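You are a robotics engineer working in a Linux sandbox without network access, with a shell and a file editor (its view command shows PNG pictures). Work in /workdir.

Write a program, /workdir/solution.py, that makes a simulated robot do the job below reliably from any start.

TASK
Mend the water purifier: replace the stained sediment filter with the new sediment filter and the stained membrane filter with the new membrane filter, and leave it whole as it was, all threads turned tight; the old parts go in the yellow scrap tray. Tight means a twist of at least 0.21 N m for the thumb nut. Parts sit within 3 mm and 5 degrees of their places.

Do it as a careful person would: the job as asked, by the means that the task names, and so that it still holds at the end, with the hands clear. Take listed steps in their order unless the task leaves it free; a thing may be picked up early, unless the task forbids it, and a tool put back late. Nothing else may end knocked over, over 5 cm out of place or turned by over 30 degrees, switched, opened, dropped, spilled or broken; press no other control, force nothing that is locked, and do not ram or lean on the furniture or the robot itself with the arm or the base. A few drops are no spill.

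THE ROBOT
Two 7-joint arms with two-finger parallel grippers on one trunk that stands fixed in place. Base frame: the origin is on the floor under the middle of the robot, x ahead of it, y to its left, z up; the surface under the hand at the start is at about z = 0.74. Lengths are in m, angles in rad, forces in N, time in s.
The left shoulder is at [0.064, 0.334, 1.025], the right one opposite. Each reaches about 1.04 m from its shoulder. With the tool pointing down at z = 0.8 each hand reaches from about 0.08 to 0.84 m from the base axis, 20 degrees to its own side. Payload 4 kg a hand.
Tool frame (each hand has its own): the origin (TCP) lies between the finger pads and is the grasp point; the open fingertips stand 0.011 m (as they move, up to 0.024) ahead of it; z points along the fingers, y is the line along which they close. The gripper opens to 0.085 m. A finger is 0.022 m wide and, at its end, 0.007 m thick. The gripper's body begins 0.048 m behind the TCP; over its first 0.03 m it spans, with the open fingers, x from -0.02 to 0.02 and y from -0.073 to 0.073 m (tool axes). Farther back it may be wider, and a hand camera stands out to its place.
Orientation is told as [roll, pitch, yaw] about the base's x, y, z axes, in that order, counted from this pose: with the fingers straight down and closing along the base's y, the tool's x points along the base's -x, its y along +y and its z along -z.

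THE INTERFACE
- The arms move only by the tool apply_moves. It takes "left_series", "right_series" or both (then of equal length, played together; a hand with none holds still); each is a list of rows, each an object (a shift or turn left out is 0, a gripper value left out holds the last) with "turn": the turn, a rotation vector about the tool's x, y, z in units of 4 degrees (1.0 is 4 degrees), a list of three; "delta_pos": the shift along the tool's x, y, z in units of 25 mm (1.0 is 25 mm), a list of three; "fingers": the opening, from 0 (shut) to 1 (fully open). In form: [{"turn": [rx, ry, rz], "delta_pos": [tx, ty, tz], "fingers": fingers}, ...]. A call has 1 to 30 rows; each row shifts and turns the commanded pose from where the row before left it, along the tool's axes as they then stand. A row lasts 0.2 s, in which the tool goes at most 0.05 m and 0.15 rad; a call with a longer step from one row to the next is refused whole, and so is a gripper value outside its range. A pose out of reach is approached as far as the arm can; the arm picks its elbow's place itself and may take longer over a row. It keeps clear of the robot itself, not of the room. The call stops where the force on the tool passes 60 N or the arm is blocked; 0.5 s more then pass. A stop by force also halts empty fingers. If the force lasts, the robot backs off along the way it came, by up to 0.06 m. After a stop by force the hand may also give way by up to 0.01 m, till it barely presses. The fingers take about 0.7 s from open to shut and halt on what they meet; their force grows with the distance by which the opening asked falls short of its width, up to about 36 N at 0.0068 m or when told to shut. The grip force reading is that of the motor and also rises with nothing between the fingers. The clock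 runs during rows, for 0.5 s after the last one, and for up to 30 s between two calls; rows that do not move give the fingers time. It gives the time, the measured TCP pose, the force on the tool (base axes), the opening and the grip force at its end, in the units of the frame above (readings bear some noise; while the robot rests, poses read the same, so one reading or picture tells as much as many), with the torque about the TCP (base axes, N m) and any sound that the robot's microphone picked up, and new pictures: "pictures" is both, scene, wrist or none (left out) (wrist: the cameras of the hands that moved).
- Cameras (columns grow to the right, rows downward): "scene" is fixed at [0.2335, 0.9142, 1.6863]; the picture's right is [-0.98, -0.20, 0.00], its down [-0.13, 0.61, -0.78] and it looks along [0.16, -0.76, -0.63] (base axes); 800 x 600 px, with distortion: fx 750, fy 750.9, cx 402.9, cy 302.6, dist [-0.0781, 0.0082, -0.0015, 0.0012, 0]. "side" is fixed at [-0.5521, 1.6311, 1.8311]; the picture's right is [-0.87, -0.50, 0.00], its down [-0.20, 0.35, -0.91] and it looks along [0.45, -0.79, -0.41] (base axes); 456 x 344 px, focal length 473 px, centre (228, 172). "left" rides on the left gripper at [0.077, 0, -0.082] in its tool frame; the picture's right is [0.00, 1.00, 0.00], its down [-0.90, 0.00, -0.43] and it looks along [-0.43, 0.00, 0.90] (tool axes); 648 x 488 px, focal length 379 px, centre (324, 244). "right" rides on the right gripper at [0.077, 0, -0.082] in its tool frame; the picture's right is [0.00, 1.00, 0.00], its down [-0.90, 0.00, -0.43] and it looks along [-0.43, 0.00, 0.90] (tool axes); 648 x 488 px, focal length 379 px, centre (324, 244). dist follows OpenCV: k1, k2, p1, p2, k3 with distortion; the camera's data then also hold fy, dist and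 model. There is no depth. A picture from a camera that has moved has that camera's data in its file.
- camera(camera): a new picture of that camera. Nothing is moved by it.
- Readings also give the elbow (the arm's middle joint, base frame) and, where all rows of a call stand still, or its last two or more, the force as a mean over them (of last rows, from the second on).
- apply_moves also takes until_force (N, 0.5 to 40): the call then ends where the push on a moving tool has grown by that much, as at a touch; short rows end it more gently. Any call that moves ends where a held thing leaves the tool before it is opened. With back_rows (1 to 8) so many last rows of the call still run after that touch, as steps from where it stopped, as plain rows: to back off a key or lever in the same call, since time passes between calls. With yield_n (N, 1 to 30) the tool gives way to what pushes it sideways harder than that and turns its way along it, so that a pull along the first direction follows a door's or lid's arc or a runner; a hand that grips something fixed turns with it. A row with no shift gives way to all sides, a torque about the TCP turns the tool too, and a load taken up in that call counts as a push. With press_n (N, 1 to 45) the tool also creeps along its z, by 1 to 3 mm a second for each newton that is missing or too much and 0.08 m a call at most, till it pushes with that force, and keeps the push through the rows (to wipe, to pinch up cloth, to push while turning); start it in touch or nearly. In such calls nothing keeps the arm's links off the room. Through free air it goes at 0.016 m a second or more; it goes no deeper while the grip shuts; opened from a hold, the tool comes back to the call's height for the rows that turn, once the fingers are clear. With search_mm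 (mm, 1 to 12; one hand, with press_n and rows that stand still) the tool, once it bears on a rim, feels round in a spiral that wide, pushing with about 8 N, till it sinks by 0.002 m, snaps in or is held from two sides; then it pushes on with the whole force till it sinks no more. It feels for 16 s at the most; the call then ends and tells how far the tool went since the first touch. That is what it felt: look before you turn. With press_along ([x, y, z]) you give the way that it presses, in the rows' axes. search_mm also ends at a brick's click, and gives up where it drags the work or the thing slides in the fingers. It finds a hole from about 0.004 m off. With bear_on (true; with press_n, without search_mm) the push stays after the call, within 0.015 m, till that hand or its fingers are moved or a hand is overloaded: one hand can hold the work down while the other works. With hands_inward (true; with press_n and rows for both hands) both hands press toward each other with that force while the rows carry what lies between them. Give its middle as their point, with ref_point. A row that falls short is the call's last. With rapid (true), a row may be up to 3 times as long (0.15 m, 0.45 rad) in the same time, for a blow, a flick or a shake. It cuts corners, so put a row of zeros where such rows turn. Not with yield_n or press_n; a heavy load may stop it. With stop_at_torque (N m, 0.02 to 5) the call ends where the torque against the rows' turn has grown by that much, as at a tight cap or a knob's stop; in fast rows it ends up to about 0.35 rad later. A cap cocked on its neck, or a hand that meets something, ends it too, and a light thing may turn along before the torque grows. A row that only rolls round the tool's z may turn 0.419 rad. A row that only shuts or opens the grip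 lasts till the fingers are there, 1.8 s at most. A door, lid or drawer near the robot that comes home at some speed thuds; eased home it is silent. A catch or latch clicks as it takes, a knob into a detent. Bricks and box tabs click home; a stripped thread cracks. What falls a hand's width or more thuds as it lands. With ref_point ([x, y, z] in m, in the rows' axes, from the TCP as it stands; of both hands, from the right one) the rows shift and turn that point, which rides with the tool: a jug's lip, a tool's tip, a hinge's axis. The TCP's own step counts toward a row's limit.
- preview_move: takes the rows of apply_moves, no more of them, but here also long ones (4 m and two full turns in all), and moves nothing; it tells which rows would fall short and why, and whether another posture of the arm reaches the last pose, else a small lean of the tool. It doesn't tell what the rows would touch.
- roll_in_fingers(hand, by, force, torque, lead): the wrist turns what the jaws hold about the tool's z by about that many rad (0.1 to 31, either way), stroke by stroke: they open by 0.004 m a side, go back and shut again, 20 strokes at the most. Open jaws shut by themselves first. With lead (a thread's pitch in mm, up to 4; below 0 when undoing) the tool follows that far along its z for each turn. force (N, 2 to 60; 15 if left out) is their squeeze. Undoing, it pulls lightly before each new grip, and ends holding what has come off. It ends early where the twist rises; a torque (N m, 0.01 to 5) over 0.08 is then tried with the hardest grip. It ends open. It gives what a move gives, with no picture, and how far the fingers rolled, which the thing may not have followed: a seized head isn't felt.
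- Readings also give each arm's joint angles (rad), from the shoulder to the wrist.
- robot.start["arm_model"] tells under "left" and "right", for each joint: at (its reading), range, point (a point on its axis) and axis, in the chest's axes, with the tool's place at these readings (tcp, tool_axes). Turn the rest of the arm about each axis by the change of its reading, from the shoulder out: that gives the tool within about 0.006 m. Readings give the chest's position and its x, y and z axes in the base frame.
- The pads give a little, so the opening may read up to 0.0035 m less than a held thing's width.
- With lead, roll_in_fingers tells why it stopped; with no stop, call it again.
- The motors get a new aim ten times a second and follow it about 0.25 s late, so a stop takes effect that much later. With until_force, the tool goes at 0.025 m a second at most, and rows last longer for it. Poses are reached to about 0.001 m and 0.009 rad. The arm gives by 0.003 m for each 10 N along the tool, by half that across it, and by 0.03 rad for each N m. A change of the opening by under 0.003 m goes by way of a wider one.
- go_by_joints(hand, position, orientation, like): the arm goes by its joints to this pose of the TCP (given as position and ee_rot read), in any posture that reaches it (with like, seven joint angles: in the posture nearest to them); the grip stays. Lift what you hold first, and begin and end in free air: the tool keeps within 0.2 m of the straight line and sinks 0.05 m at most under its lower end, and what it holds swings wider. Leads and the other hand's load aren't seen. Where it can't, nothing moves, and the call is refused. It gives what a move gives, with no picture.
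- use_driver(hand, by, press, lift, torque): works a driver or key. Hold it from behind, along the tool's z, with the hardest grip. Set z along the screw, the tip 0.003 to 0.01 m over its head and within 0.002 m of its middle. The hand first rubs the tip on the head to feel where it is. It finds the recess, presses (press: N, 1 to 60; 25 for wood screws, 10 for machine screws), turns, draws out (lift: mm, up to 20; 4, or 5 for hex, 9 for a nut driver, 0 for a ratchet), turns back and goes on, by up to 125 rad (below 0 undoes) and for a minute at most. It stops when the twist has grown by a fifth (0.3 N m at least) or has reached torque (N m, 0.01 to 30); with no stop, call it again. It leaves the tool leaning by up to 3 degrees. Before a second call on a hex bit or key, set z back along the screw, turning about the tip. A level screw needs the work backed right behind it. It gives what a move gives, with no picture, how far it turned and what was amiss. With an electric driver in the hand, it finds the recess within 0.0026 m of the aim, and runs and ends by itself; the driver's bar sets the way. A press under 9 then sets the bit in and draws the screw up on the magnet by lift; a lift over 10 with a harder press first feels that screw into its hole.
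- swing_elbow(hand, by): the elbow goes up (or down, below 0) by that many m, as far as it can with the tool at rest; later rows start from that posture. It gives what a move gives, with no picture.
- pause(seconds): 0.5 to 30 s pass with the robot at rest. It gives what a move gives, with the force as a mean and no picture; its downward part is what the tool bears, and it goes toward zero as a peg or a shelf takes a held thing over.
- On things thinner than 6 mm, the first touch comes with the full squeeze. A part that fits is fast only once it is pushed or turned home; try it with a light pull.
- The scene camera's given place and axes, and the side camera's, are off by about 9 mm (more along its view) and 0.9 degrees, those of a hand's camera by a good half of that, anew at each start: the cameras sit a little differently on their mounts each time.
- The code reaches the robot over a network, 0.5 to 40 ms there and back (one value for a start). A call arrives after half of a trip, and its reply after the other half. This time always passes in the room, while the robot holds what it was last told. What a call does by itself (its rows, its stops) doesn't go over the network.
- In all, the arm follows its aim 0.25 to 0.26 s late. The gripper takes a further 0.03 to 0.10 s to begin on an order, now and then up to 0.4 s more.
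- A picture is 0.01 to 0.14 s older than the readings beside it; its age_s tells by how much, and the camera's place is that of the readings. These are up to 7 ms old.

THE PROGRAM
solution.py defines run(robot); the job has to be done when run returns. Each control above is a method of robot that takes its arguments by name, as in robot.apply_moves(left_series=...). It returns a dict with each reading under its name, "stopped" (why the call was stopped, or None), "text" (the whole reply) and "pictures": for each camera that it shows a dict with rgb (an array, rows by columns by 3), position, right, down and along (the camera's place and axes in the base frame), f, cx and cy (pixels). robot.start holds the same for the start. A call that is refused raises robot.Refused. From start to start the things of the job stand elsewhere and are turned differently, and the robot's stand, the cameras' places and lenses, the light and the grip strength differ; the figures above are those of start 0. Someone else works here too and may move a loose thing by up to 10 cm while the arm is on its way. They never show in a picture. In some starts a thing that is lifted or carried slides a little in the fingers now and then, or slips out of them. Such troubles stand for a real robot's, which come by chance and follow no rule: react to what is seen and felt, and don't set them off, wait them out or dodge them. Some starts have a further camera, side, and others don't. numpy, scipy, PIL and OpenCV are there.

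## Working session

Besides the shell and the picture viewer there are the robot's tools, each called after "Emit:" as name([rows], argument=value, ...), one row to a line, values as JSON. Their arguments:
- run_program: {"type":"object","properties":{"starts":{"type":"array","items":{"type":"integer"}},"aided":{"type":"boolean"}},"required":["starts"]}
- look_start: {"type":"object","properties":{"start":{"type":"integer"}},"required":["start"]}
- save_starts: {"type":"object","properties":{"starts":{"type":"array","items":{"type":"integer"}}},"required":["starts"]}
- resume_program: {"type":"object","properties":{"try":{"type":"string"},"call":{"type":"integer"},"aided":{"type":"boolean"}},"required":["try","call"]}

Start 0 reads:
t: 0.0
left_position: [0.3717, 0.0588, 1.1452]
left_ee_rot: [0.0, 0.0, 0.0]
left_wrist_force: [0.6, -1.0, -0.4]
left_moment: [0.01, 0.01, 0.01]
left_gripper_width: 0.0852
left_gripper_force: 0.0
left_joint angles: [0.726, 0.237, 0.017, 1.265, -0.003, 1.637, 2.433]
left_elbow: [0.1364, 0.268, 1.4344]
right_position: [0.3747, -0.2665, 1.1583]
right_ee_rot: [0.0, 0.0, 0.0]
right_wrist_force: [0.2, 0.3, 0.8]
right_moment: [0.02, -0.04, 0.0]
right_gripper_width: 0.0851
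right_gripper_force: 0.0
right_joint angles: [0.038, 0.023, -0.161, 1.477, 0.003, 1.642, 2.943]
right_elbow: [0.0684, -0.3352, 1.4436]
chest position: [-0.0001, 0.0001, 1.0247]
chest axes: [[1.0, 0.0, 0.0], [0.0, 1.0, 0.0], [0.0, 0.0, 1.0]]
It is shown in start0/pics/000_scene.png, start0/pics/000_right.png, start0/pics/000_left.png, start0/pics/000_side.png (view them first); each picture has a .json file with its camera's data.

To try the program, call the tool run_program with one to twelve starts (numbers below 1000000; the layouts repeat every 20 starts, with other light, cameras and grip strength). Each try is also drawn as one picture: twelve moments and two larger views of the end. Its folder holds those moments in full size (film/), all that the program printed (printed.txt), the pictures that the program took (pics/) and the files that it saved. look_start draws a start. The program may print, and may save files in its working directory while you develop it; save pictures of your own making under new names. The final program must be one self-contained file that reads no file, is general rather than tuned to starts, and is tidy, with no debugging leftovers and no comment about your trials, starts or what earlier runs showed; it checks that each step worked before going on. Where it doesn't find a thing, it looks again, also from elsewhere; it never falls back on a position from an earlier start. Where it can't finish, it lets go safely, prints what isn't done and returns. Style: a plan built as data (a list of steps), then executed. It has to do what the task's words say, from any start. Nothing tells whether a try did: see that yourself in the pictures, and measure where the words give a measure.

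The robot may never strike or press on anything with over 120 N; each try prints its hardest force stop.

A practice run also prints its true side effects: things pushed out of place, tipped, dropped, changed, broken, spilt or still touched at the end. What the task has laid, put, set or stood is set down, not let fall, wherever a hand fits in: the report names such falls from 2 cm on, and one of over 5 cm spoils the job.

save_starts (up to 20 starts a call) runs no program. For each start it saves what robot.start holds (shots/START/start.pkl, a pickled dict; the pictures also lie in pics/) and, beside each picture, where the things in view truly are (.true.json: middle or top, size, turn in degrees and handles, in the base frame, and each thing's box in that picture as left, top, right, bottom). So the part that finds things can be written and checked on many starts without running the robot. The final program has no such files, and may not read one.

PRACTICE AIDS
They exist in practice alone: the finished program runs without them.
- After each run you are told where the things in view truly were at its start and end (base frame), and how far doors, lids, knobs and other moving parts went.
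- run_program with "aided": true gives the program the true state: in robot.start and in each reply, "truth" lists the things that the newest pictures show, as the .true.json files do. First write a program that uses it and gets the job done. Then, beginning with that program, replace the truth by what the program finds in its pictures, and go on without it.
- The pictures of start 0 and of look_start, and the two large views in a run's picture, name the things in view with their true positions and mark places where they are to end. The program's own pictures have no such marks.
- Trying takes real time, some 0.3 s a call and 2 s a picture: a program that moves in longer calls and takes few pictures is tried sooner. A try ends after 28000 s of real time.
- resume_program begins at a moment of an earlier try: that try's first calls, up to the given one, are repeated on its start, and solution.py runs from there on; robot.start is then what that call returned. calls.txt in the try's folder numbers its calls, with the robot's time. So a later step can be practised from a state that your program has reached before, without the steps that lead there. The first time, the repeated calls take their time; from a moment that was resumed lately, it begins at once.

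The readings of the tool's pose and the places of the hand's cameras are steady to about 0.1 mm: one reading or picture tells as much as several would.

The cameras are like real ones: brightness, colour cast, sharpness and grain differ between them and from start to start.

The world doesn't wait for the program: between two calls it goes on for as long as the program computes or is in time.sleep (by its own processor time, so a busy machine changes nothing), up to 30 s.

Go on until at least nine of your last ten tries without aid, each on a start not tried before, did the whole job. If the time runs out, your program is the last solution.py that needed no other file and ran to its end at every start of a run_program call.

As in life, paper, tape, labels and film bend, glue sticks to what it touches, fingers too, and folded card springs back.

```bash
cd /workdir; ls -laR . | head -50; cat start0/pics/*.json; nproc; free -g; python3 -c "import cv2, scipy, numpy; print(cv2.__version__, scipy.__version__, numpy.__version__)"
```

```text
.:
total 16
drwxr-xr-x  4 agent agent 4096 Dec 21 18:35 .
drwxr-xr-x 22 root  root  4096 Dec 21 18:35 ..
drwxr-xr-x  2 agent agent 4096 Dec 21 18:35 pics
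drwxr-xr-x  3 agent agent 4096 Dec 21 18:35 start0

./pics:
total 8
drwxr-xr-x 2 agent agent 4096 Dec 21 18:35 .
drwxr-xr-x 4 agent agent 4096 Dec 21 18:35 ..

./start0:
total 12
drwxr-xr-x 3 agent agent 4096 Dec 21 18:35 .
drwxr-xr-x 4 agent agent 4096 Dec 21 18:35 ..
drwxr-xr-x 2 agent agent 4096 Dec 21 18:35 pics

./start0/pics:
total 1704
drwxr-xr-x 2 agent agent   4096 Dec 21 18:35 .
drwxr-xr-x 3 agent agent   4096 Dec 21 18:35 ..
-rw-r--r-- 1 agent agent    195 Jan  1  1970 000_left.json
-rw-r--r-- 1 agent agent 465508 Jan  1  1970 000_left.png
-rw-r--r-- 1 agent agent    197 Jan  1  1970 000_right.json
-rw-r--r-- 1 agent agent 374421 Jan  1  1970 000_right.png
-rw-r--r-- 1 agent agent    278 Jan  1  1970 000_scene.json
-rw-r--r-- 1 agent agent 628982 Jan  1  1970 000_scene.png
-rw-r--r-- 1 agent agent    200 Jan  1  1970 000_side.json
-rw-r--r-- 1 agent agent 242487 Jan  1  1970 000_side.png
{"position": [0.295, 0.059, 1.2259], "right": [0.0009, 1.0, -0.0004], "down": [0.9029, -0.0006, 0.4298], "along": [0.4298, -0.0008, -0.9029], "f": 379.2, "cx": 324.0, "cy": 244.0, "age_s": 0.035}{"position": [0.2972, -0.2661, 1.2392], "right": [0.0008, 1.0, -0.0004], "down": [0.9032, -0.0006, 0.4293], "along": [0.4293, -0.0007, -0.9032], "f": 379.2, "cx": 324.0, "cy": 244.0, "age_s": 0.05}{"position": [0.2335, 0.9142, 1.6863], "right": [-0.9796, -0.2008, 0.0], "down": [-0.1255, 0.6125, -0.7804], "along": [0.1567, -0.7645, -0.6253], "f": 750.0, "cx": 402.9, "cy": 302.6, "fy": 750.9, "dist": [-0.0781, 0.0082, -0.0015, 0.0012, 0], "model": "radial", "age_s": 0.096}{"position": [-0.5521, 1.6311, 1.8311], "right": [-0.8674, -0.4976, 0.0], "down": [-0.2036, 0.3549, -0.9125], "along": [0.4541, -0.7915, -0.4091], "f": 472.6, "cx": 228.0, "cy": 172.0, "age_s": 0.123}2
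               total        used        free      shared  buff/cache   available
Mem:               3           0           3           0           0           3
Swap:              0           0           0
4.12.0 1.16.1 2.3.5
```

View /workdir/start0/pics/000_scene.png

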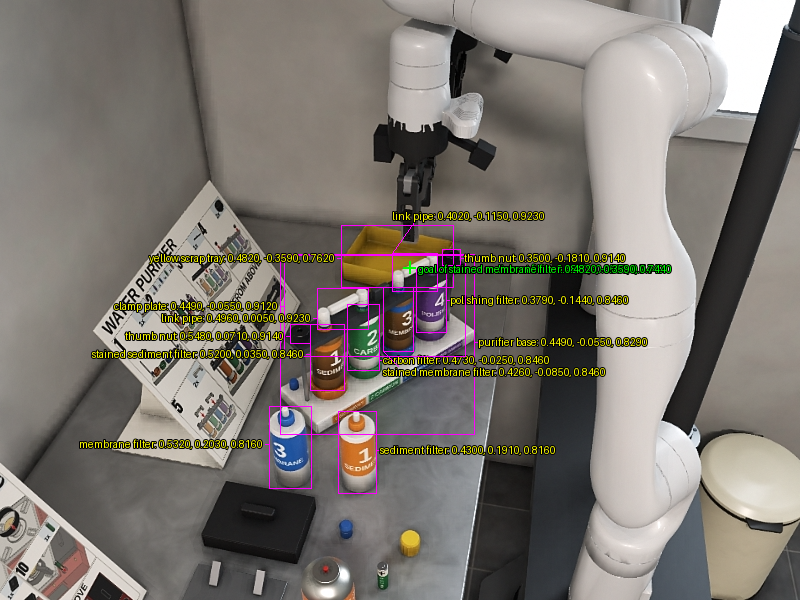

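View /workdir/start0/pics/000_right.png

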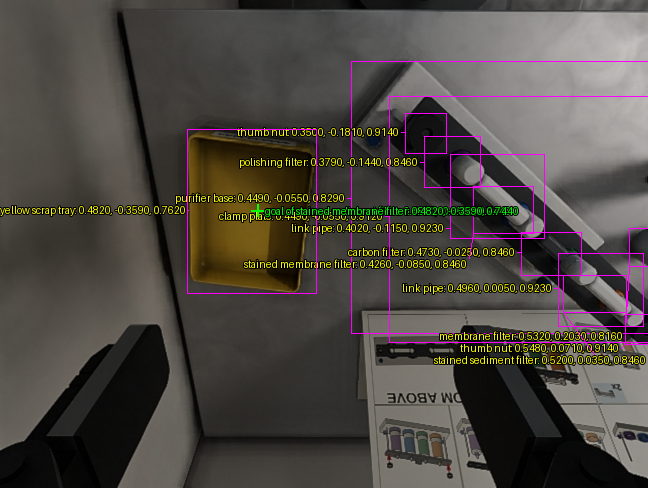

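View /workdir/start0/pics/000_left.png

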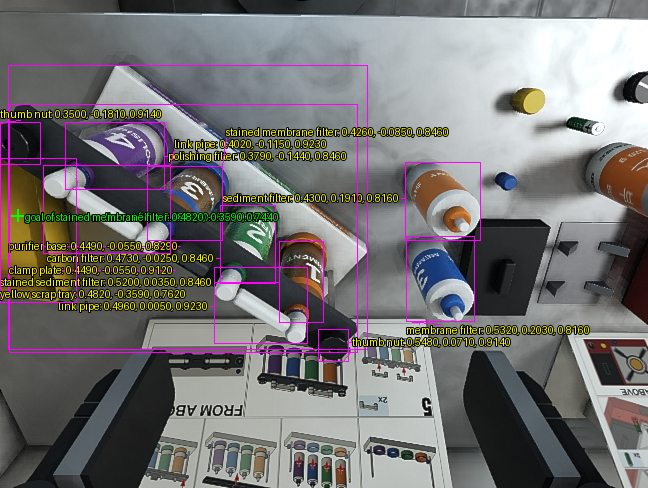

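View /workdir/start0/pics/000_side.png

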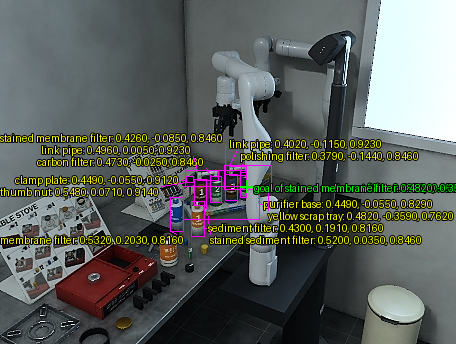

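Emit:
save_starts(starts=[0,1,2,3,4,5,6,7,8,9,10,11,12,13,14,15,16,17,18,19])

```text
shots/0: start.pkl, pics/000_scene.true.json, pics/000_right.true.json, pics/000_left.true.json, pics/000_side.true.json
shots/1: start.pkl, pics/000_scene.true.json, pics/000_right.true.json, pics/000_left.true.json, pics/000_side.true.json
shots/2: start.pkl, pics/000_scene.true.json, pics/000_right.true.json, pics/000_left.true.json, pics/000_side.true.json
shots/3: start.pkl, pics/000_scene.true.json, pics/000_right.true.json, pics/000_left.true.json, pics/000_side.true.json
shots/4: start.pkl, pics/000_scene.true.json, pics/000_right.true.json, pics/000_left.true.json, pics/000_side.true.json
shots/5: start.pkl, pics/000_scene.true.json, pics/000_right.true.json, pics/000_left.true.json, pics/000_side.true.json
shots/6: start.pkl, pics/000_scene.true.json, pics/000_right.true.json, pics/000_left.true.json, pics/000_side.true.json
shots/7: start.pkl, pics/000_scene.true.json, pics/000_right.true.json, pics/000_left.true.json, pics/000_side.true.json
shots/8: start.pkl, pics/000_scene.true.json, pics/000_right.true.json, pics/000_left.true.json, pics/000_side.true.json
shots/9: start.pkl, pics/000_scene.true.json, pics/000_right.true.json, pics/000_left.true.json, pics/000_side.true.json
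shots/10: start.pkl, pics/000_scene.true.json, pics/000_right.true.json, pics/000_left.true.json, pics/000_side.true.json
shots/11: start.pkl, pics/000_scene.true.json, pics/000_right.true.json, pics/000_left.true.json, pics/000_side.true.json
shots/12: start.pkl, pics/000_scene.true.json, pics/000_right.true.json, pics/000_left.true.json, pics/000_side.true.json
shots/13: start.pkl, pics/000_scene.true.json, pics/000_right.true.json, pics/000_left.true.json, pics/000_side.true.json
shots/14: start.pkl, pics/000_scene.true.json, pics/000_right.true.json, pics/000_left.true.json, pics/000_side.true.json
shots/15: start.pkl, pics/000_scene.true.json, pics/000_right.true.json, pics/000_left.true.json, pics/000_side.true.json
shots/16: start.pkl, pics/000_scene.true.json, pics/000_right.true.json, pics/000_left.true.json, pics/000_side.true.json
shots/17: start.pkl, pics/000_scene.true.json, pics/000_right.true.json, pics/000_left.true.json, pics/000_side.true.json
shots/18: start.pkl, pics/000_scene.true.json, pics/000_right.true.json, pics/000_left.true.json, pics/000_side.true.json
shots/19: start.pkl, pics/000_scene.true.json, pics/000_right.true.json, pics/000_left.true.json, pics/000_side.true.json
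```

```bash
cd /workdir; ls shots/0 shots/0/pics; cat shots/0/pics/000_scene.true.json; echo; python3 -c "
import pickle
s=pickle.load(open('shots/0/start.pkl','rb'))
for k,v in s.items():
    if k=='pictures':
        for c,p in v.items(): print(c,{a:(b if a!='rgb' else b.shape) for a,b in p.items()})
    else: print(k,repr(v))
"
```

```text
shots/0:
pics
start.pkl

shots/0/pics:
000_left.json
000_left.png
000_left.true.json
000_right.json
000_right.png
000_right.true.json
000_scene.json
000_scene.png
000_scene.true.json
000_side.json
000_side.png
000_side.true.json
{"time_s": 0.0, "things": [{"name": "purifier base", "centre": [0.449, -0.055, 0.829], "size": [0.36, 0.11, 0.179], "yaw": -128.0, "tilt": 0, "foot_top_z": [0.74, 0.919], "box": [280, 254, 474, 434]}, {"name": "sediment filter", "centre": [0.43, 0.191, 0.816], "size": [0.052, 0.052, 0.152], "yaw": -139.0, "tilt": 0, "foot_top_z": [0.74, 0.892], "box": [338, 411, 376, 493]}, {"name": "carbon filter", "centre": [0.473, -0.025, 0.846], "size": [0.052, 0.052, 0.152], "yaw": -128.0, "tilt": 0, "foot_top_z": [0.77, 0.922], "box": [347, 304, 379, 370]}, {"name": "membrane filter", "centre": [0.532, 0.203, 0.816], "size": [0.052, 0.052, 0.152], "yaw": -15.0, "tilt": 0, "foot_top_z": [0.74, 0.892], "box": [269, 406, 311, 488]}, {"name": "polishing filter", "centre": [0.379, -0.144, 0.846], "size": [0.052, 0.052, 0.152], "yaw": -128.0, "tilt": 0, "foot_top_z": [0.77, 0.922], "box": [416, 269, 446, 332]}, {"name": "clamp plate", "centre": [0.449, -0.055, 0.912], "size": [0.35, 0.048, 0.034], "yaw": -128.0, "tilt": 0, "foot_top_z": [0.895, 0.929], "box": [284, 255, 465, 356]}, {"name": "link pipe", "centre": [0.496, 0.005, 0.923], "size": [0.095, 0.019, 0.031], "yaw": -128.0, "tilt": 0, "foot_top_z": [0.908, 0.939], "box":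 [317, 288, 368, 329]}, {"name": "link pipe", "centre": [0.402, -0.115, 0.923], "size": [0.095, 0.019, 0.031], "yaw": -128.0, "tilt": 0, "foot_top_z": [0.908, 0.939], "box": [392, 253, 437, 291]}, {"name": "thumb nut", "centre": [0.548, 0.071, 0.914], "size": [0.03, 0.03, 0.018], "yaw": -128.0, "tilt": 0, "foot_top_z": [0.905, 0.923], "box": [290, 324, 310, 343]}, {"name": "thumb nut", "centre": [0.35, -0.181, 0.914], "size": [0.03, 0.03, 0.018], "yaw": -128.0, "tilt": 0, "foot_top_z": [0.905, 0.923], "box": [442, 249, 460, 265]}, {"name": "stained sediment filter", "centre": [0.52, 0.035, 0.846], "size": [0.052, 0.052, 0.152], "yaw": -128.0, "tilt": 0, "foot_top_z": [0.77, 0.922], "box": [310, 324, 344, 390]}, {"name": "stained membrane filter", "centre": [0.426, -0.085, 0.846], "size": [0.052, 0.052, 0.152], "yaw": -128.0, "tilt": 0, "foot_top_z": [0.77, 0.922], "box": [383, 287, 413, 351]}, {"name": "scrap", "top": [0.482, -0.359, 0.744], "size": [0.144, 0.194], "yaw": -97.0}, {"name": "yellow scrap tray", "centre": [0.482, -0.359, 0.762], "size": [0.15, 0.2, 0.045], "yaw": -97.0, "tilt": 0, "foot_top_z": [0.74, 0.785], "box": [341, 225, 453, 287]}]}
stopped None
text 't: 0.0\nleft_position: [0.3717, 0.0588, 1.1452]\nleft_ee_rot: [0.0, 0.0, 0.0]\nleft_wrist_force: [0.6, -1.0, -0.4]\nleft_moment: [0.01, 0.01, 0.01]\nleft_gripper_width: 0.0852\nleft_gripper_force: 0.0\nleft_joint angles: [0.726, 0.237, 0.017, 1.265, -0.003, 1.637, 2.433]\nleft_elbow: [0.1364, 0.268, 1.4344]\nright_position: [0.3747, -0.2665, 1.1583]\nright_ee_rot: [0.0, 0.0, 0.0]\nright_wrist_force: [0.2, 0.3, 0.8]\nright_moment: [0.02, -0.04, 0.0]\nright_gripper_width: 0.0851\nright_gripper_force: 0.0\nright_joint angles: [0.038, 0.023, -0.161, 1.477, 0.003, 1.642, 2.943]\nright_elbow: [0.0684, -0.3352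, 1.4436]\nchest position: [-0.0001, 0.0001, 1.0247]\nchest axes: [[1.0, 0.0, 0.0], [0.0, 1.0, 0.0], [0.0, 0.0, 1.0]]'
t 0.0
left_position [0.3717, 0.0588, 1.1452]
left_ee_rot [0.0, 0.0, 0.0]
left_wrist_force [0.6, -1.0, -0.4]
left_moment [0.01, 0.01, 0.01]
left_gripper_width 0.0852
left_gripper_force 0.0
left_joint angles [0.726, 0.237, 0.017, 1.265, -0.003, 1.637, 2.433]
left_elbow [0.1364, 0.268, 1.4344]
right_position [0.3747, -0.2665, 1.1583]
right_ee_rot [0.0, 0.0, 0.0]
right_wrist_force [0.2, 0.3, 0.8]
right_moment [0.02, -0.04, 0.0]
right_gripper_width 0.0851
right_gripper_force 0.0
right_joint angles [0.038, 0.023, -0.161, 1.477, 0.003, 1.642, 2.943]
right_elbow [0.0684, -0.3352, 1.4436]
chest position [-0.0001, 0.0001, 1.0247]
chest axes [[1.0, 0.0, 0.0], [0.0, 1.0, 0.0], [0.0, 0.0, 1.0]]
scene {'position': array([0.2335, 0.9142, 1.6863]), 'right': array([-0.9796, -0.2008,  0.    ]), 'down': array([-0.1255,  0.6125, -0.7804]), 'along': array([ 0.1567, -0.7645, -0.6253]), 'f': 750.0, 'cx': 402.9, 'cy': 302.6, 'fy': 750.9, 'dist': array([-0.0781,  0.0082, -0.0015,  0.0012,  0.    ]), 'model': 'radial', 'age_s': 0.096, 'rgb': (600, 800, 3)}
right {'position': array([ 0.2972, -0.2661,  1.2392]), 'right': array([ 8.e-04,  1.e+00, -4.e-04]), 'down': array([ 9.032e-01, -6.000e-04,  4.293e-01]), 'along': array([ 4.293e-01, -7.000e-04, -9.032e-01]), 'f': 379.2, 'cx': 324.0, 'cy': 244.0, 'age_s': 0.05, 'rgb': (488, 648, 3)}
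left {'position': array([0.295 , 0.059 , 1.2259]), 'right': array([ 9.e-04,  1.e+00, -4.e-04]), 'down': array([ 9.029e-01, -6.000e-04,  4.298e-01]), 'along': array([ 4.298e-01, -8.000e-04, -9.029e-01]), 'f': 379.2, 'cx': 324.0, 'cy': 244.0, 'age_s': 0.035, 'rgb': (488, 648, 3)}
side {'position': array([-0.5521,  1.6311,  1.8311]), 'right': array([-0.8674, -0.4976,  0.    ]), 'down': array([-0.2036,  0.3549, -0.9125]), 'along': array([ 0.4541, -0.7915, -0.4091]), 'f': 472.6, 'cx': 228.0, 'cy': 172.0, 'age_s': 0.123, 'rgb': (344, 456, 3)}
arm_model {'left': {'at': [0.72623, 0.23789, 0.01815, 1.26606, -0.00436, 1.63747, 2.43299], 'range': [[-3.05433, 3.05433], [-2.19911, 2.19911], [-3.05433, 3.05433], [0.03491, 2.53073], [-3.05433, 3.05433], [-2.04204, 2.04204], [-3.05433, 3.05433]], 'point': [[0.06, 0.33, -0.1284], [0.0636, 0.334, 0.0], [0.1049, 0.3059, 0.2045], [0.1378, 0.2681, 0.4089], [0.2915, 0.1279, 0.4228], [0.3716, 0.059, 0.4299], [0.3715, 0.0588, 0.2624]], 'axis': [[0.0, 0.0, -1.0], [0.664, 0.7477, 0.0], [0.1761, -0.1564, 0.9719], [0.6507, 0.7593, 0.0043], [0.7575, -0.6495, 0.0668], [0.6509, 0.7592, 0.0], [0.0001, -0.0001, -1.0]], 'slides': [False, False, False, False, False, False, False], 'tcp': [0.3715, 0.0588, 0.1204], 'tool_axes': [[-1.0, 0.0001, -0.0001], [0.0001, 1.0, -0.0001], [0.0001, -0.0001, -1.0]]}, 'right': {'at': [0.0391, 0.02251, -0.1604, 1.47742, 0.00367, 1.64201, 2.94228], 'range': [[-3.05433, 3.05433], [-2.19911, 2.19911], [-3.05433, 3.05433], [0.03491, 2.53073], [-3.05433, 3.05433], [-2.04204, 2.04204], [-3.05433, 3.05433]], 'point': [[0.06, -0.33, -0.1284], [0.0602, -0.3354, 0.0], [0.0652, -0.3416, 0.2103], [0.0687, -0.3351, 0.4207], [0.2712, -0.2877, 0.4355], [0.3748, -0.2666, 0.443], [0.3747, -0.2665, 0.2756]], 'axis': [[0.0, 0.0, 1.0], [-0.0392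, 0.9992, 0.0], [-0.0226, -0.0009, -0.9997], [-0.1982, 0.9802, 0.0036], [-0.9777, -0.1975, -0.071], [-0.198, 0.9802, 0.0], [0.0, 0.0, 1.0]], 'slides': [False, False, False, False, False, False, False], 'tcp': [0.3747, -0.2665, 0.1335], 'tool_axes': [[-1.0, 0.0001, 0.0], [0.0001, 1.0, 0.0], [0.0, 0.0, -1.0]]}}
```

```bash
cd /workdir; python3 -c "
import json,pickle,glob
for i in range(20):
    th={}
    for c in ['scene','left','right','side']:
        try: t=json.load(open(f'shots/{i}/pics/000_{c}.true.json'))['things']
        except: continue
        for x in t: th[(x['name'],tuple(x.get('centre',x.get('top'))))]=x
    s=pickle.load(open(f'shots/{i}/start.pkl','rb'))
    print('==',i,list(s['pictures']),s['left_position'],s['right_position'],s['chest position'], s['left_ee_rot'], s['right_ee_rot'])
    for k,x in th.items():
        if x['name'] in ('purifier base','yellow scrap tray','sediment filter','membrane filter') or 'stained' in x['name'] or x['name'] not in ('carbon filter','polishing filter','clamp plate','link pipe','thumb nut','scrap'): print('   ',x['name'],x.get('centre'),x['size'],x['yaw'])
"
python3 - <<'E'
from PIL import Image
for k in range(4):
    W=Image.new('RGB',(1600,1800))
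    for j in range(6):
        i=k*6+j
        if i>=20: break
        W.paste(Image.open(f'/workdir/shots/{i}/pics/000_scene.png'),((j%2)*800,(j//2)*600))
    W.save(f'/tmp/m{k}.png')
E
```

```text
== 0 ['scene', 'right', 'left', 'side'] [0.3717, 0.0588, 1.1452] [0.3747, -0.2665, 1.1583] [-0.0001, 0.0001, 1.0247] [0.0, 0.0, 0.0] [0.0, 0.0, 0.0]
    purifier base [0.449, -0.055, 0.829] [0.36, 0.11, 0.179] -128.0
    sediment filter [0.43, 0.191, 0.816] [0.052, 0.052, 0.152] -139.0
    membrane filter [0.532, 0.203, 0.816] [0.052, 0.052, 0.152] -15.0
    stained sediment filter [0.52, 0.035, 0.846] [0.052, 0.052, 0.152] -128.0
    stained membrane filter [0.426, -0.085, 0.846] [0.052, 0.052, 0.152] -128.0
    yellow scrap tray [0.482, -0.359, 0.762] [0.15, 0.2, 0.045] -97.0
== 1 ['scene', 'right', 'left', 'side'] [0.3719, 0.0564, 1.152] [0.4041, -0.2195, 1.129] [0.0, 0.0001, 1.0248] [0.0, 0.0, 0.0] [0.0, 0.0, 0.0]
    purifier base [0.518, -0.078, 0.829] [0.36, 0.11, 0.179] -156.0
    sediment filter [0.366, 0.105, 0.816] [0.052, 0.052, 0.152] 93.0
    membrane filter [0.513, 0.149, 0.816] [0.052, 0.052, 0.152] -25.0
    stained sediment filter [0.622, -0.032, 0.846] [0.052, 0.052, 0.152] -156.0
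    stained membrane filter [0.483, -0.093, 0.846] [0.052, 0.052, 0.152] -156.0
    yellow scrap tray [0.489, -0.3, 0.762] [0.15, 0.2, 0.045] -85.0
== 2 ['scene', 'right', 'left', 'side'] [0.3641, 0.096, 1.1712] [0.3843, -0.2525, 1.1925] [0.0, 0.0001, 1.0247] [0.0, 0.0, 0.0] [0.0, 0.0, 0.0]
    purifier base [0.42, -0.062, 0.829] [0.36, 0.11, 0.179] -86.0
    sediment filter [0.584, -0.053, 0.816] [0.052, 0.052, 0.152] -85.0
    membrane filter [0.607, 0.123, 0.816] [0.052, 0.052, 0.152] -86.0
    stained sediment filter [0.411, 0.052, 0.846] [0.052, 0.052, 0.152] -86.0
    stained membrane filter [0.423, -0.099, 0.846] [0.052, 0.052, 0.152] -86.0
== 3 ['scene', 'right', 'left', 'side'] [0.4544, 0.0702, 1.1179] [0.4021, -0.3656, 1.1607] [0.0002, 0.0002, 1.0248] [0.001, 0.0, 0.0] [0.0, 0.0, 0.0]
    purifier base [0.463, -0.13, 0.829] [0.36, 0.11, 0.179] -131.0
    sediment filter [0.257, -0.034, 0.816] [0.052, 0.052, 0.152] 173.0
    membrane filter [0.304, 0.128, 0.816] [0.052, 0.052, 0.152] -134.0
    stained sediment filter [0.538, -0.043, 0.846] [0.052, 0.052, 0.152] -131.0
    stained membrane filter [0.439, -0.158, 0.846] [0.052, 0.052, 0.152] -131.0
    black can cover [0.5, 0.255, 0.762] [0.097, 0.14, 0.045] -90.0
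    blue lock grip [0.375, 0.24, 0.752] [0.02, 0.02, 0.025] -90.0
    yellow scrap tray [0.467, -0.42, 0.762] [0.15, 0.2, 0.045] -95.0
== 4 ['scene', 'right', 'left', 'side'] [0.5428, 0.0294, 1.1056] [0.351, -0.2966, 1.2083] [-0.0001, 0.0001, 1.0248] [0.0, 0.0, 0.0] [-0.002, 0.0, 0.0]
    purifier base [0.52, -0.16, 0.829] [0.36, 0.11, 0.179] -105.0
    sediment filter [0.364, -0.157, 0.816] [0.052, 0.052, 0.152] -22.0
    membrane filter [0.33, -0.006, 0.816] [0.052, 0.052, 0.152] 20.0
    stained sediment filter [0.55, -0.05, 0.846] [0.052, 0.052, 0.152] -105.0
    stained membrane filter [0.51, -0.196, 0.846] [0.052, 0.052, 0.152] -105.0
    purifier leaflet [0.752, -0.117, 0.873] [0.42, 0.193, 0.265] -85.0
    black can cover [0.5, 0.205, 0.762] [0.097, 0.14, 0.045] -90.0
    blue lock grip [0.375, 0.19, 0.752] [0.02, 0.02, 0.025] -90.0
== 5 ['scene', 'right', 'left', 'side'] [0.4513, 0.0887, 1.1121] [0.3943, -0.2365, 1.142] [-0.0001, -0.0001, 1.0248] [0.0, 0.0, 0.0] [0.0, 0.0, 0.0]
    purifier base [0.491, -0.079, 0.829] [0.36, 0.11, 0.179] -97.0
    sediment filter [0.41, 0.231, 0.816] [0.052, 0.052, 0.152] 1.0
    membrane filter [0.593, 0.203, 0.816] [0.052, 0.052, 0.152] -111.0
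    stained sediment filter [0.504, 0.034, 0.846] [0.052, 0.052, 0.152] -97.0
    stained membrane filter [0.486, -0.116, 0.846] [0.052, 0.052, 0.152] -97.0
    yellow scrap tray [0.485, -0.368, 0.762] [0.15, 0.2, 0.045] -83.0
    black can cover [0.55, 0.305, 0.762] [0.097, 0.14, 0.045] -90.0
    yellow spark button [0.33, 0.295, 0.753] [0.028, 0.028, 0.027] -90.0
== 6 ['scene', 'right', 'left', 'side'] [0.5424, 0.0292, 1.079] [0.4116, -0.3553, 1.1422] [-0.0001, -0.0001, 1.0248] [0.0, 0.0, 0.0] [0.0, -0.002, 0.0]
    purifier base [0.57, -0.176, 0.829] [0.36, 0.11, 0.179] -58.0
    sediment filter [0.365, -0.027, 0.816] [0.052, 0.052, 0.152] -127.0
    membrane filter [0.599, 0.056, 0.816] [0.052, 0.052, 0.152] -176.0
    stained sediment filter [0.509, -0.08, 0.846] [0.052, 0.052, 0.152] -58.0
    stained membrane filter [0.59, -0.208, 0.846] [0.052, 0.052, 0.152] -58.0
    black can cover [0.6, 0.205, 0.762] [0.097, 0.14, 0.045] -90.0
    blue lock grip [0.475, 0.19, 0.752] [0.02, 0.02, 0.025] -90.0
    yellow spark button [0.38, 0.195, 0.753] [0.028, 0.028, 0.027] -90.0
== 7 ['scene', 'right', 'left', 'side'] [0.5409, 0.0527, 1.0792] [0.4115, -0.3549, 1.1661] [0.0001, -0.0, 1.0246] [0.0, 0.0, 0.0] [0.0, 0.0, 0.0]
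    purifier base [0.479, -0.105, 0.829] [0.36, 0.11, 0.179] -131.0
    sediment filter [0.467, 0.116, 0.816] [0.052, 0.052, 0.152] 9.0
    membrane filter [0.507, 0.203, 0.816] [0.052, 0.052, 0.152] -37.0
    stained sediment filter [0.553, -0.018, 0.846] [0.052, 0.052, 0.152] -131.0
    stained membrane filter [0.454, -0.134, 0.846] [0.052, 0.052, 0.152] -131.0
    purifier leaflet [0.788, 0.084, 0.873] [0.42, 0.193, 0.265] -87.0
    black can cover [0.55, 0.305, 0.762] [0.097, 0.14, 0.045] -90.0
    yellow scrap tray [0.425, -0.392, 0.762] [0.15, 0.2, 0.045] -92.0
== 8 ['scene', 'right', 'left', 'side'] [0.4417, 0.1278, 1.079] [0.3519, -0.1339, 1.1873] [0.0, 0.0001, 1.0249] [0.0, 0.0, 0.0] [0.0, 0.0, 0.0]
    purifier base [0.432, -0.001, 0.829] [0.36, 0.11, 0.179] -87.0
    sediment filter [0.273, 0.015, 0.816] [0.052, 0.052, 0.152] 71.0
    membrane filter [0.598, -0.09, 0.816] [0.052, 0.052, 0.152] 170.0
    stained sediment filter [0.425, 0.113, 0.846] [0.052, 0.052, 0.152] -87.0
    stained membrane filter [0.434, -0.039, 0.846] [0.052, 0.052, 0.152] -87.0
    blue lock grip [0.425, 0.29, 0.752] [0.02, 0.02, 0.025] -90.0
    black can cover [0.55, 0.305, 0.762] [0.097, 0.14, 0.045] -90.0
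    yellow spark button [0.33, 0.295, 0.753] [0.028, 0.028, 0.027] -90.0
== 9 ['scene', 'right', 'left', 'side'] [0.366, 0.0868, 1.1403] [0.4182, -0.3468, 1.1469] [0.0001, -0.0, 1.0247] [0.0, 0.0, 0.0] [0.0, 0.0, 0.0]
    purifier base [0.413, -0.071, 0.829] [0.36, 0.11, 0.179] -59.0
    sediment filter [0.354, 0.172, 0.816] [0.052, 0.052, 0.152] -88.0
    membrane filter [0.46, 0.204, 0.816] [0.052, 0.052, 0.152] 21.0
    stained sediment filter [0.354, 0.027, 0.846] [0.052, 0.052, 0.152] -59.0
    stained membrane filter [0.433, -0.103, 0.846] [0.052, 0.052, 0.152] -59.0
    yellow scrap tray [0.488, -0.367, 0.762] [0.15, 0.2, 0.045] -102.0
    yellow spark button [0.33, 0.295, 0.753] [0.028, 0.028, 0.027] -90.0
    blue lock grip [0.425, 0.29, 0.752] [0.02, 0.02, 0.025] -90.0
== 10 ['scene', 'right', 'left', 'side'] [0.4355, 0.1472, 1.1124] [0.4117, -0.2047, 1.1174] [0.0002, 0.0001, 1.0248] [0.0, 0.0, 0.0] [0.0, 0.0, 0.0]
    purifier base [0.528, -0.059, 0.829] [0.36, 0.11, 0.179] -123.0
    sediment filter [0.373, 0.222, 0.816] [0.052, 0.052, 0.152] -87.0
    membrane filter [0.333, -0.123, 0.816] [0.052, 0.052, 0.152] -177.0
    stained sediment filter [0.591, 0.036, 0.846] [0.052, 0.052, 0.152] -123.0
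    stained membrane filter [0.507, -0.091, 0.846] [0.052, 0.052, 0.152] -123.0
    blue lock grip [0.425, 0.29, 0.752] [0.02, 0.02, 0.025] -90.0
    yellow spark button [0.33, 0.295, 0.753] [0.028, 0.028, 0.027] -90.0
    black can cover [0.55, 0.305, 0.762] [0.097, 0.14, 0.045] -90.0
== 11 ['scene', 'right', 'left', 'side'] [0.3699, 0.0691, 1.1379] [0.3524, -0.2957, 1.1753] [-0.0, 0.0001, 1.0248] [0.0, 0.0, 0.0] [0.0, 0.0, 0.002]
    purifier base [0.458, -0.09, 0.829] [0.36, 0.11, 0.179] -96.0
    sediment filter [0.327, -0.145, 0.816] [0.052, 0.052, 0.152] 152.0
    membrane filter [0.288, 0.173, 0.816] [0.052, 0.052, 0.152] -133.0
    stained sediment filter [0.47, 0.023, 0.846] [0.052, 0.052, 0.152] -96.0
    stained membrane filter [0.454, -0.128, 0.846] [0.052, 0.052, 0.152] -96.0
    yellow scrap tray [0.413, -0.397, 0.762] [0.15, 0.2, 0.045] -89.0
    yellow spark button [0.33, 0.295, 0.753] [0.028, 0.028, 0.027] -90.0
    blue lock grip [0.425, 0.29, 0.752] [0.02, 0.02, 0.025] -90.0
== 12 ['scene', 'right', 'left', 'side'] [0.4586, -0.0307, 1.1598] [0.3288, -0.4326, 1.2041] [-0.0, 0.0001, 1.0248] [0.0, 0.0, 0.0] [0.0, 0.0, 0.0]
    purifier base [0.377, -0.205, 0.829] [0.36, 0.11, 0.179] -90.0
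    sediment filter [0.577, -0.163, 0.816] [0.052, 0.052, 0.152] 148.0
    membrane filter [0.58, -0.051, 0.816] [0.052, 0.052, 0.152] -130.0
    stained sediment filter [0.378, -0.091, 0.846] [0.052, 0.052, 0.152] -90.0
    stained membrane filter [0.377, -0.243, 0.846] [0.052, 0.052, 0.152] -90.0
== 13 ['scene', 'right', 'left', 'side'] [0.3601, 0.1085, 1.1861] [0.4001, -0.2273, 1.1638] [-0.0001, 0.0001, 1.0248] [0.0, 0.0, 0.0] [0.002, -0.002, 0.0]
    purifier base [0.506, -0.091, 0.829] [0.36, 0.11, 0.179] -88.0
    sediment filter [0.469, 0.183, 0.816] [0.052, 0.052, 0.152] 13.0
    membrane filter [0.337, -0.007, 0.816] [0.052, 0.052, 0.152] -155.0
    stained sediment filter [0.503, 0.023, 0.846] [0.052, 0.052, 0.152] -88.0
    stained membrane filter [0.507, -0.129, 0.846] [0.052, 0.052, 0.152] -88.0
== 14 ['scene', 'right', 'left', 'side'] [0.4517, 0.0861, 1.1127] [0.4515, -0.3576, 1.1373] [0.0, -0.0, 1.0248] [0.0, 0.0, 0.0] [0.0, -0.002, 0.002]
    purifier base [0.444, -0.081, 0.829] [0.36, 0.11, 0.179] -47.0
    sediment filter [0.321, 0.194, 0.816] [0.052, 0.052, 0.152] 6.0
    membrane filter [0.433, 0.149, 0.816] [0.052, 0.052, 0.152] -111.0
    stained sediment filter [0.366, 0.003, 0.846] [0.052, 0.052, 0.152] -47.0
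    stained membrane filter [0.47, -0.108, 0.846] [0.052, 0.052, 0.152] -47.0
    yellow scrap tray [0.425, -0.369, 0.762] [0.15, 0.2, 0.045] -107.0
    blue lock grip [0.425, 0.29, 0.752] [0.02, 0.02, 0.025] -90.0
    black can cover [0.55, 0.305, 0.762] [0.097, 0.14, 0.045] -90.0
== 15 ['scene', 'right', 'left', 'side'] [0.4543, 0.071, 1.1224] [0.4244, -0.3392, 1.1501] [-0.0, -0.0, 1.0248] [0.0, 0.0, 0.0] [0.0, 0.0, 0.0]
    purifier base [0.513, -0.142, 0.829] [0.36, 0.11, 0.179] -99.0
    sediment filter [0.396, 0.141, 0.816] [0.052, 0.052, 0.152] -132.0
    membrane filter [0.528, 0.111, 0.816] [0.052, 0.052, 0.152] 20.0
    stained sediment filter [0.53, -0.029, 0.846] [0.052, 0.052, 0.152] -99.0
    stained membrane filter [0.507, -0.179, 0.846] [0.052, 0.052, 0.152] -99.0
    blue lock grip [0.425, 0.24, 0.752] [0.02, 0.02, 0.025] -90.0
    yellow scrap tray [0.375, -0.441, 0.762] [0.15, 0.2, 0.045] -94.0
    black can cover [0.55, 0.255, 0.762] [0.097, 0.14, 0.045] -90.0
== 16 ['scene', 'right', 'left', 'side'] [0.4433, 0.1221, 1.1111] [0.4101, -0.2077, 1.1362] [-0.0001, 0.0, 1.0248] [0.0, 0.0, 0.0] [0.0, 0.0, 0.0]
    purifier base [0.436, -0.045, 0.829] [0.36, 0.11, 0.179] -44.0
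    sediment filter [0.577, 0.187, 0.816] [0.052, 0.052, 0.152] 174.0
    membrane filter [0.469, 0.19, 0.816] [0.052, 0.052, 0.152] 70.0
    stained sediment filter [0.353, 0.034, 0.846] [0.052, 0.052, 0.152] -44.0
    stained membrane filter [0.463, -0.071, 0.846] [0.052, 0.052, 0.152] -44.0
    blue lock grip [0.425, 0.29, 0.752] [0.02, 0.02, 0.025] -90.0
    black can cover [0.55, 0.305, 0.762] [0.097, 0.14, 0.045] -90.0
    yellow spark button [0.33, 0.295, 0.753] [0.028, 0.028, 0.027] -90.0
== 17 ['scene', 'right', 'left', 'side'] [0.4588, 0.0319, 1.1457] [0.4567, -0.4647, 1.1299] [0.0002, 0.0002, 1.0247] [0.0, 0.0, 0.0] [0.0, -0.002, 0.002]
    purifier base [0.417, -0.138, 0.829] [0.36, 0.11, 0.179] -85.0
    sediment filter [0.302, 0.134, 0.816] [0.052, 0.052, 0.152] 65.0
    membrane filter [0.572, 0.082, 0.816] [0.052, 0.052, 0.152] 86.0
    stained sediment filter [0.406, -0.025, 0.846] [0.052, 0.052, 0.152] -85.0
    stained membrane filter [0.421, -0.176, 0.846] [0.052, 0.052, 0.152] -85.0
    yellow scrap tray [0.4, -0.422, 0.762] [0.15, 0.2, 0.045] -86.0
    purifier leaflet [0.669, -0.226, 0.873] [0.42, 0.193, 0.265] -79.0
    black can cover [0.5, 0.255, 0.762] [0.097, 0.14, 0.045] -90.0
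== 18 ['scene', 'right', 'left', 'side'] [0.3713, 0.0586, 1.1752] [0.3816, -0.2567, 1.1599] [-0.0001, 0.0001, 1.0247] [0.0, -0.002, -0.002] [0.0, 0.0, 0.0]
    purifier base [0.414, -0.114, 0.829] [0.36, 0.11, 0.179] -80.0
    sediment filter [0.611, -0.123, 0.816] [0.052, 0.052, 0.152] -162.0
    membrane filter [0.421, 0.128, 0.816] [0.052, 0.052, 0.152] -57.0
    stained sediment filter [0.394, -0.002, 0.846] [0.052, 0.052, 0.152] -80.0
    stained membrane filter [0.421, -0.151, 0.846] [0.052, 0.052, 0.152] -80.0
== 19 ['scene', 'right', 'left', 'side'] [0.4441, 0.1199, 1.1092] [0.3369, -0.1672, 1.195] [0.0002, 0.0, 1.0249] [0.0, 0.0, 0.0] [0.0, 0.0, 0.0]
    purifier base [0.512, -0.04, 0.829] [0.36, 0.11, 0.179] -101.0
    sediment filter [0.327, 0.017, 0.816] [0.052, 0.052, 0.152] 142.0
    membrane filter [0.351, 0.204, 0.816] [0.052, 0.052, 0.152] 43.0
    stained sediment filter [0.534, 0.071, 0.846] [0.052, 0.052, 0.152] -101.0
    stained membrane filter [0.505, -0.078, 0.846] [0.052, 0.052, 0.152] -101.0
    blue lock grip [0.425, 0.29, 0.752] [0.02, 0.02, 0.025] -90.0
    black can cover [0.55, 0.305, 0.762] [0.097, 0.14, 0.045] -90.0
    yellow spark button [0.33, 0.295, 0.753] [0.028, 0.028, 0.027] -90.0
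```

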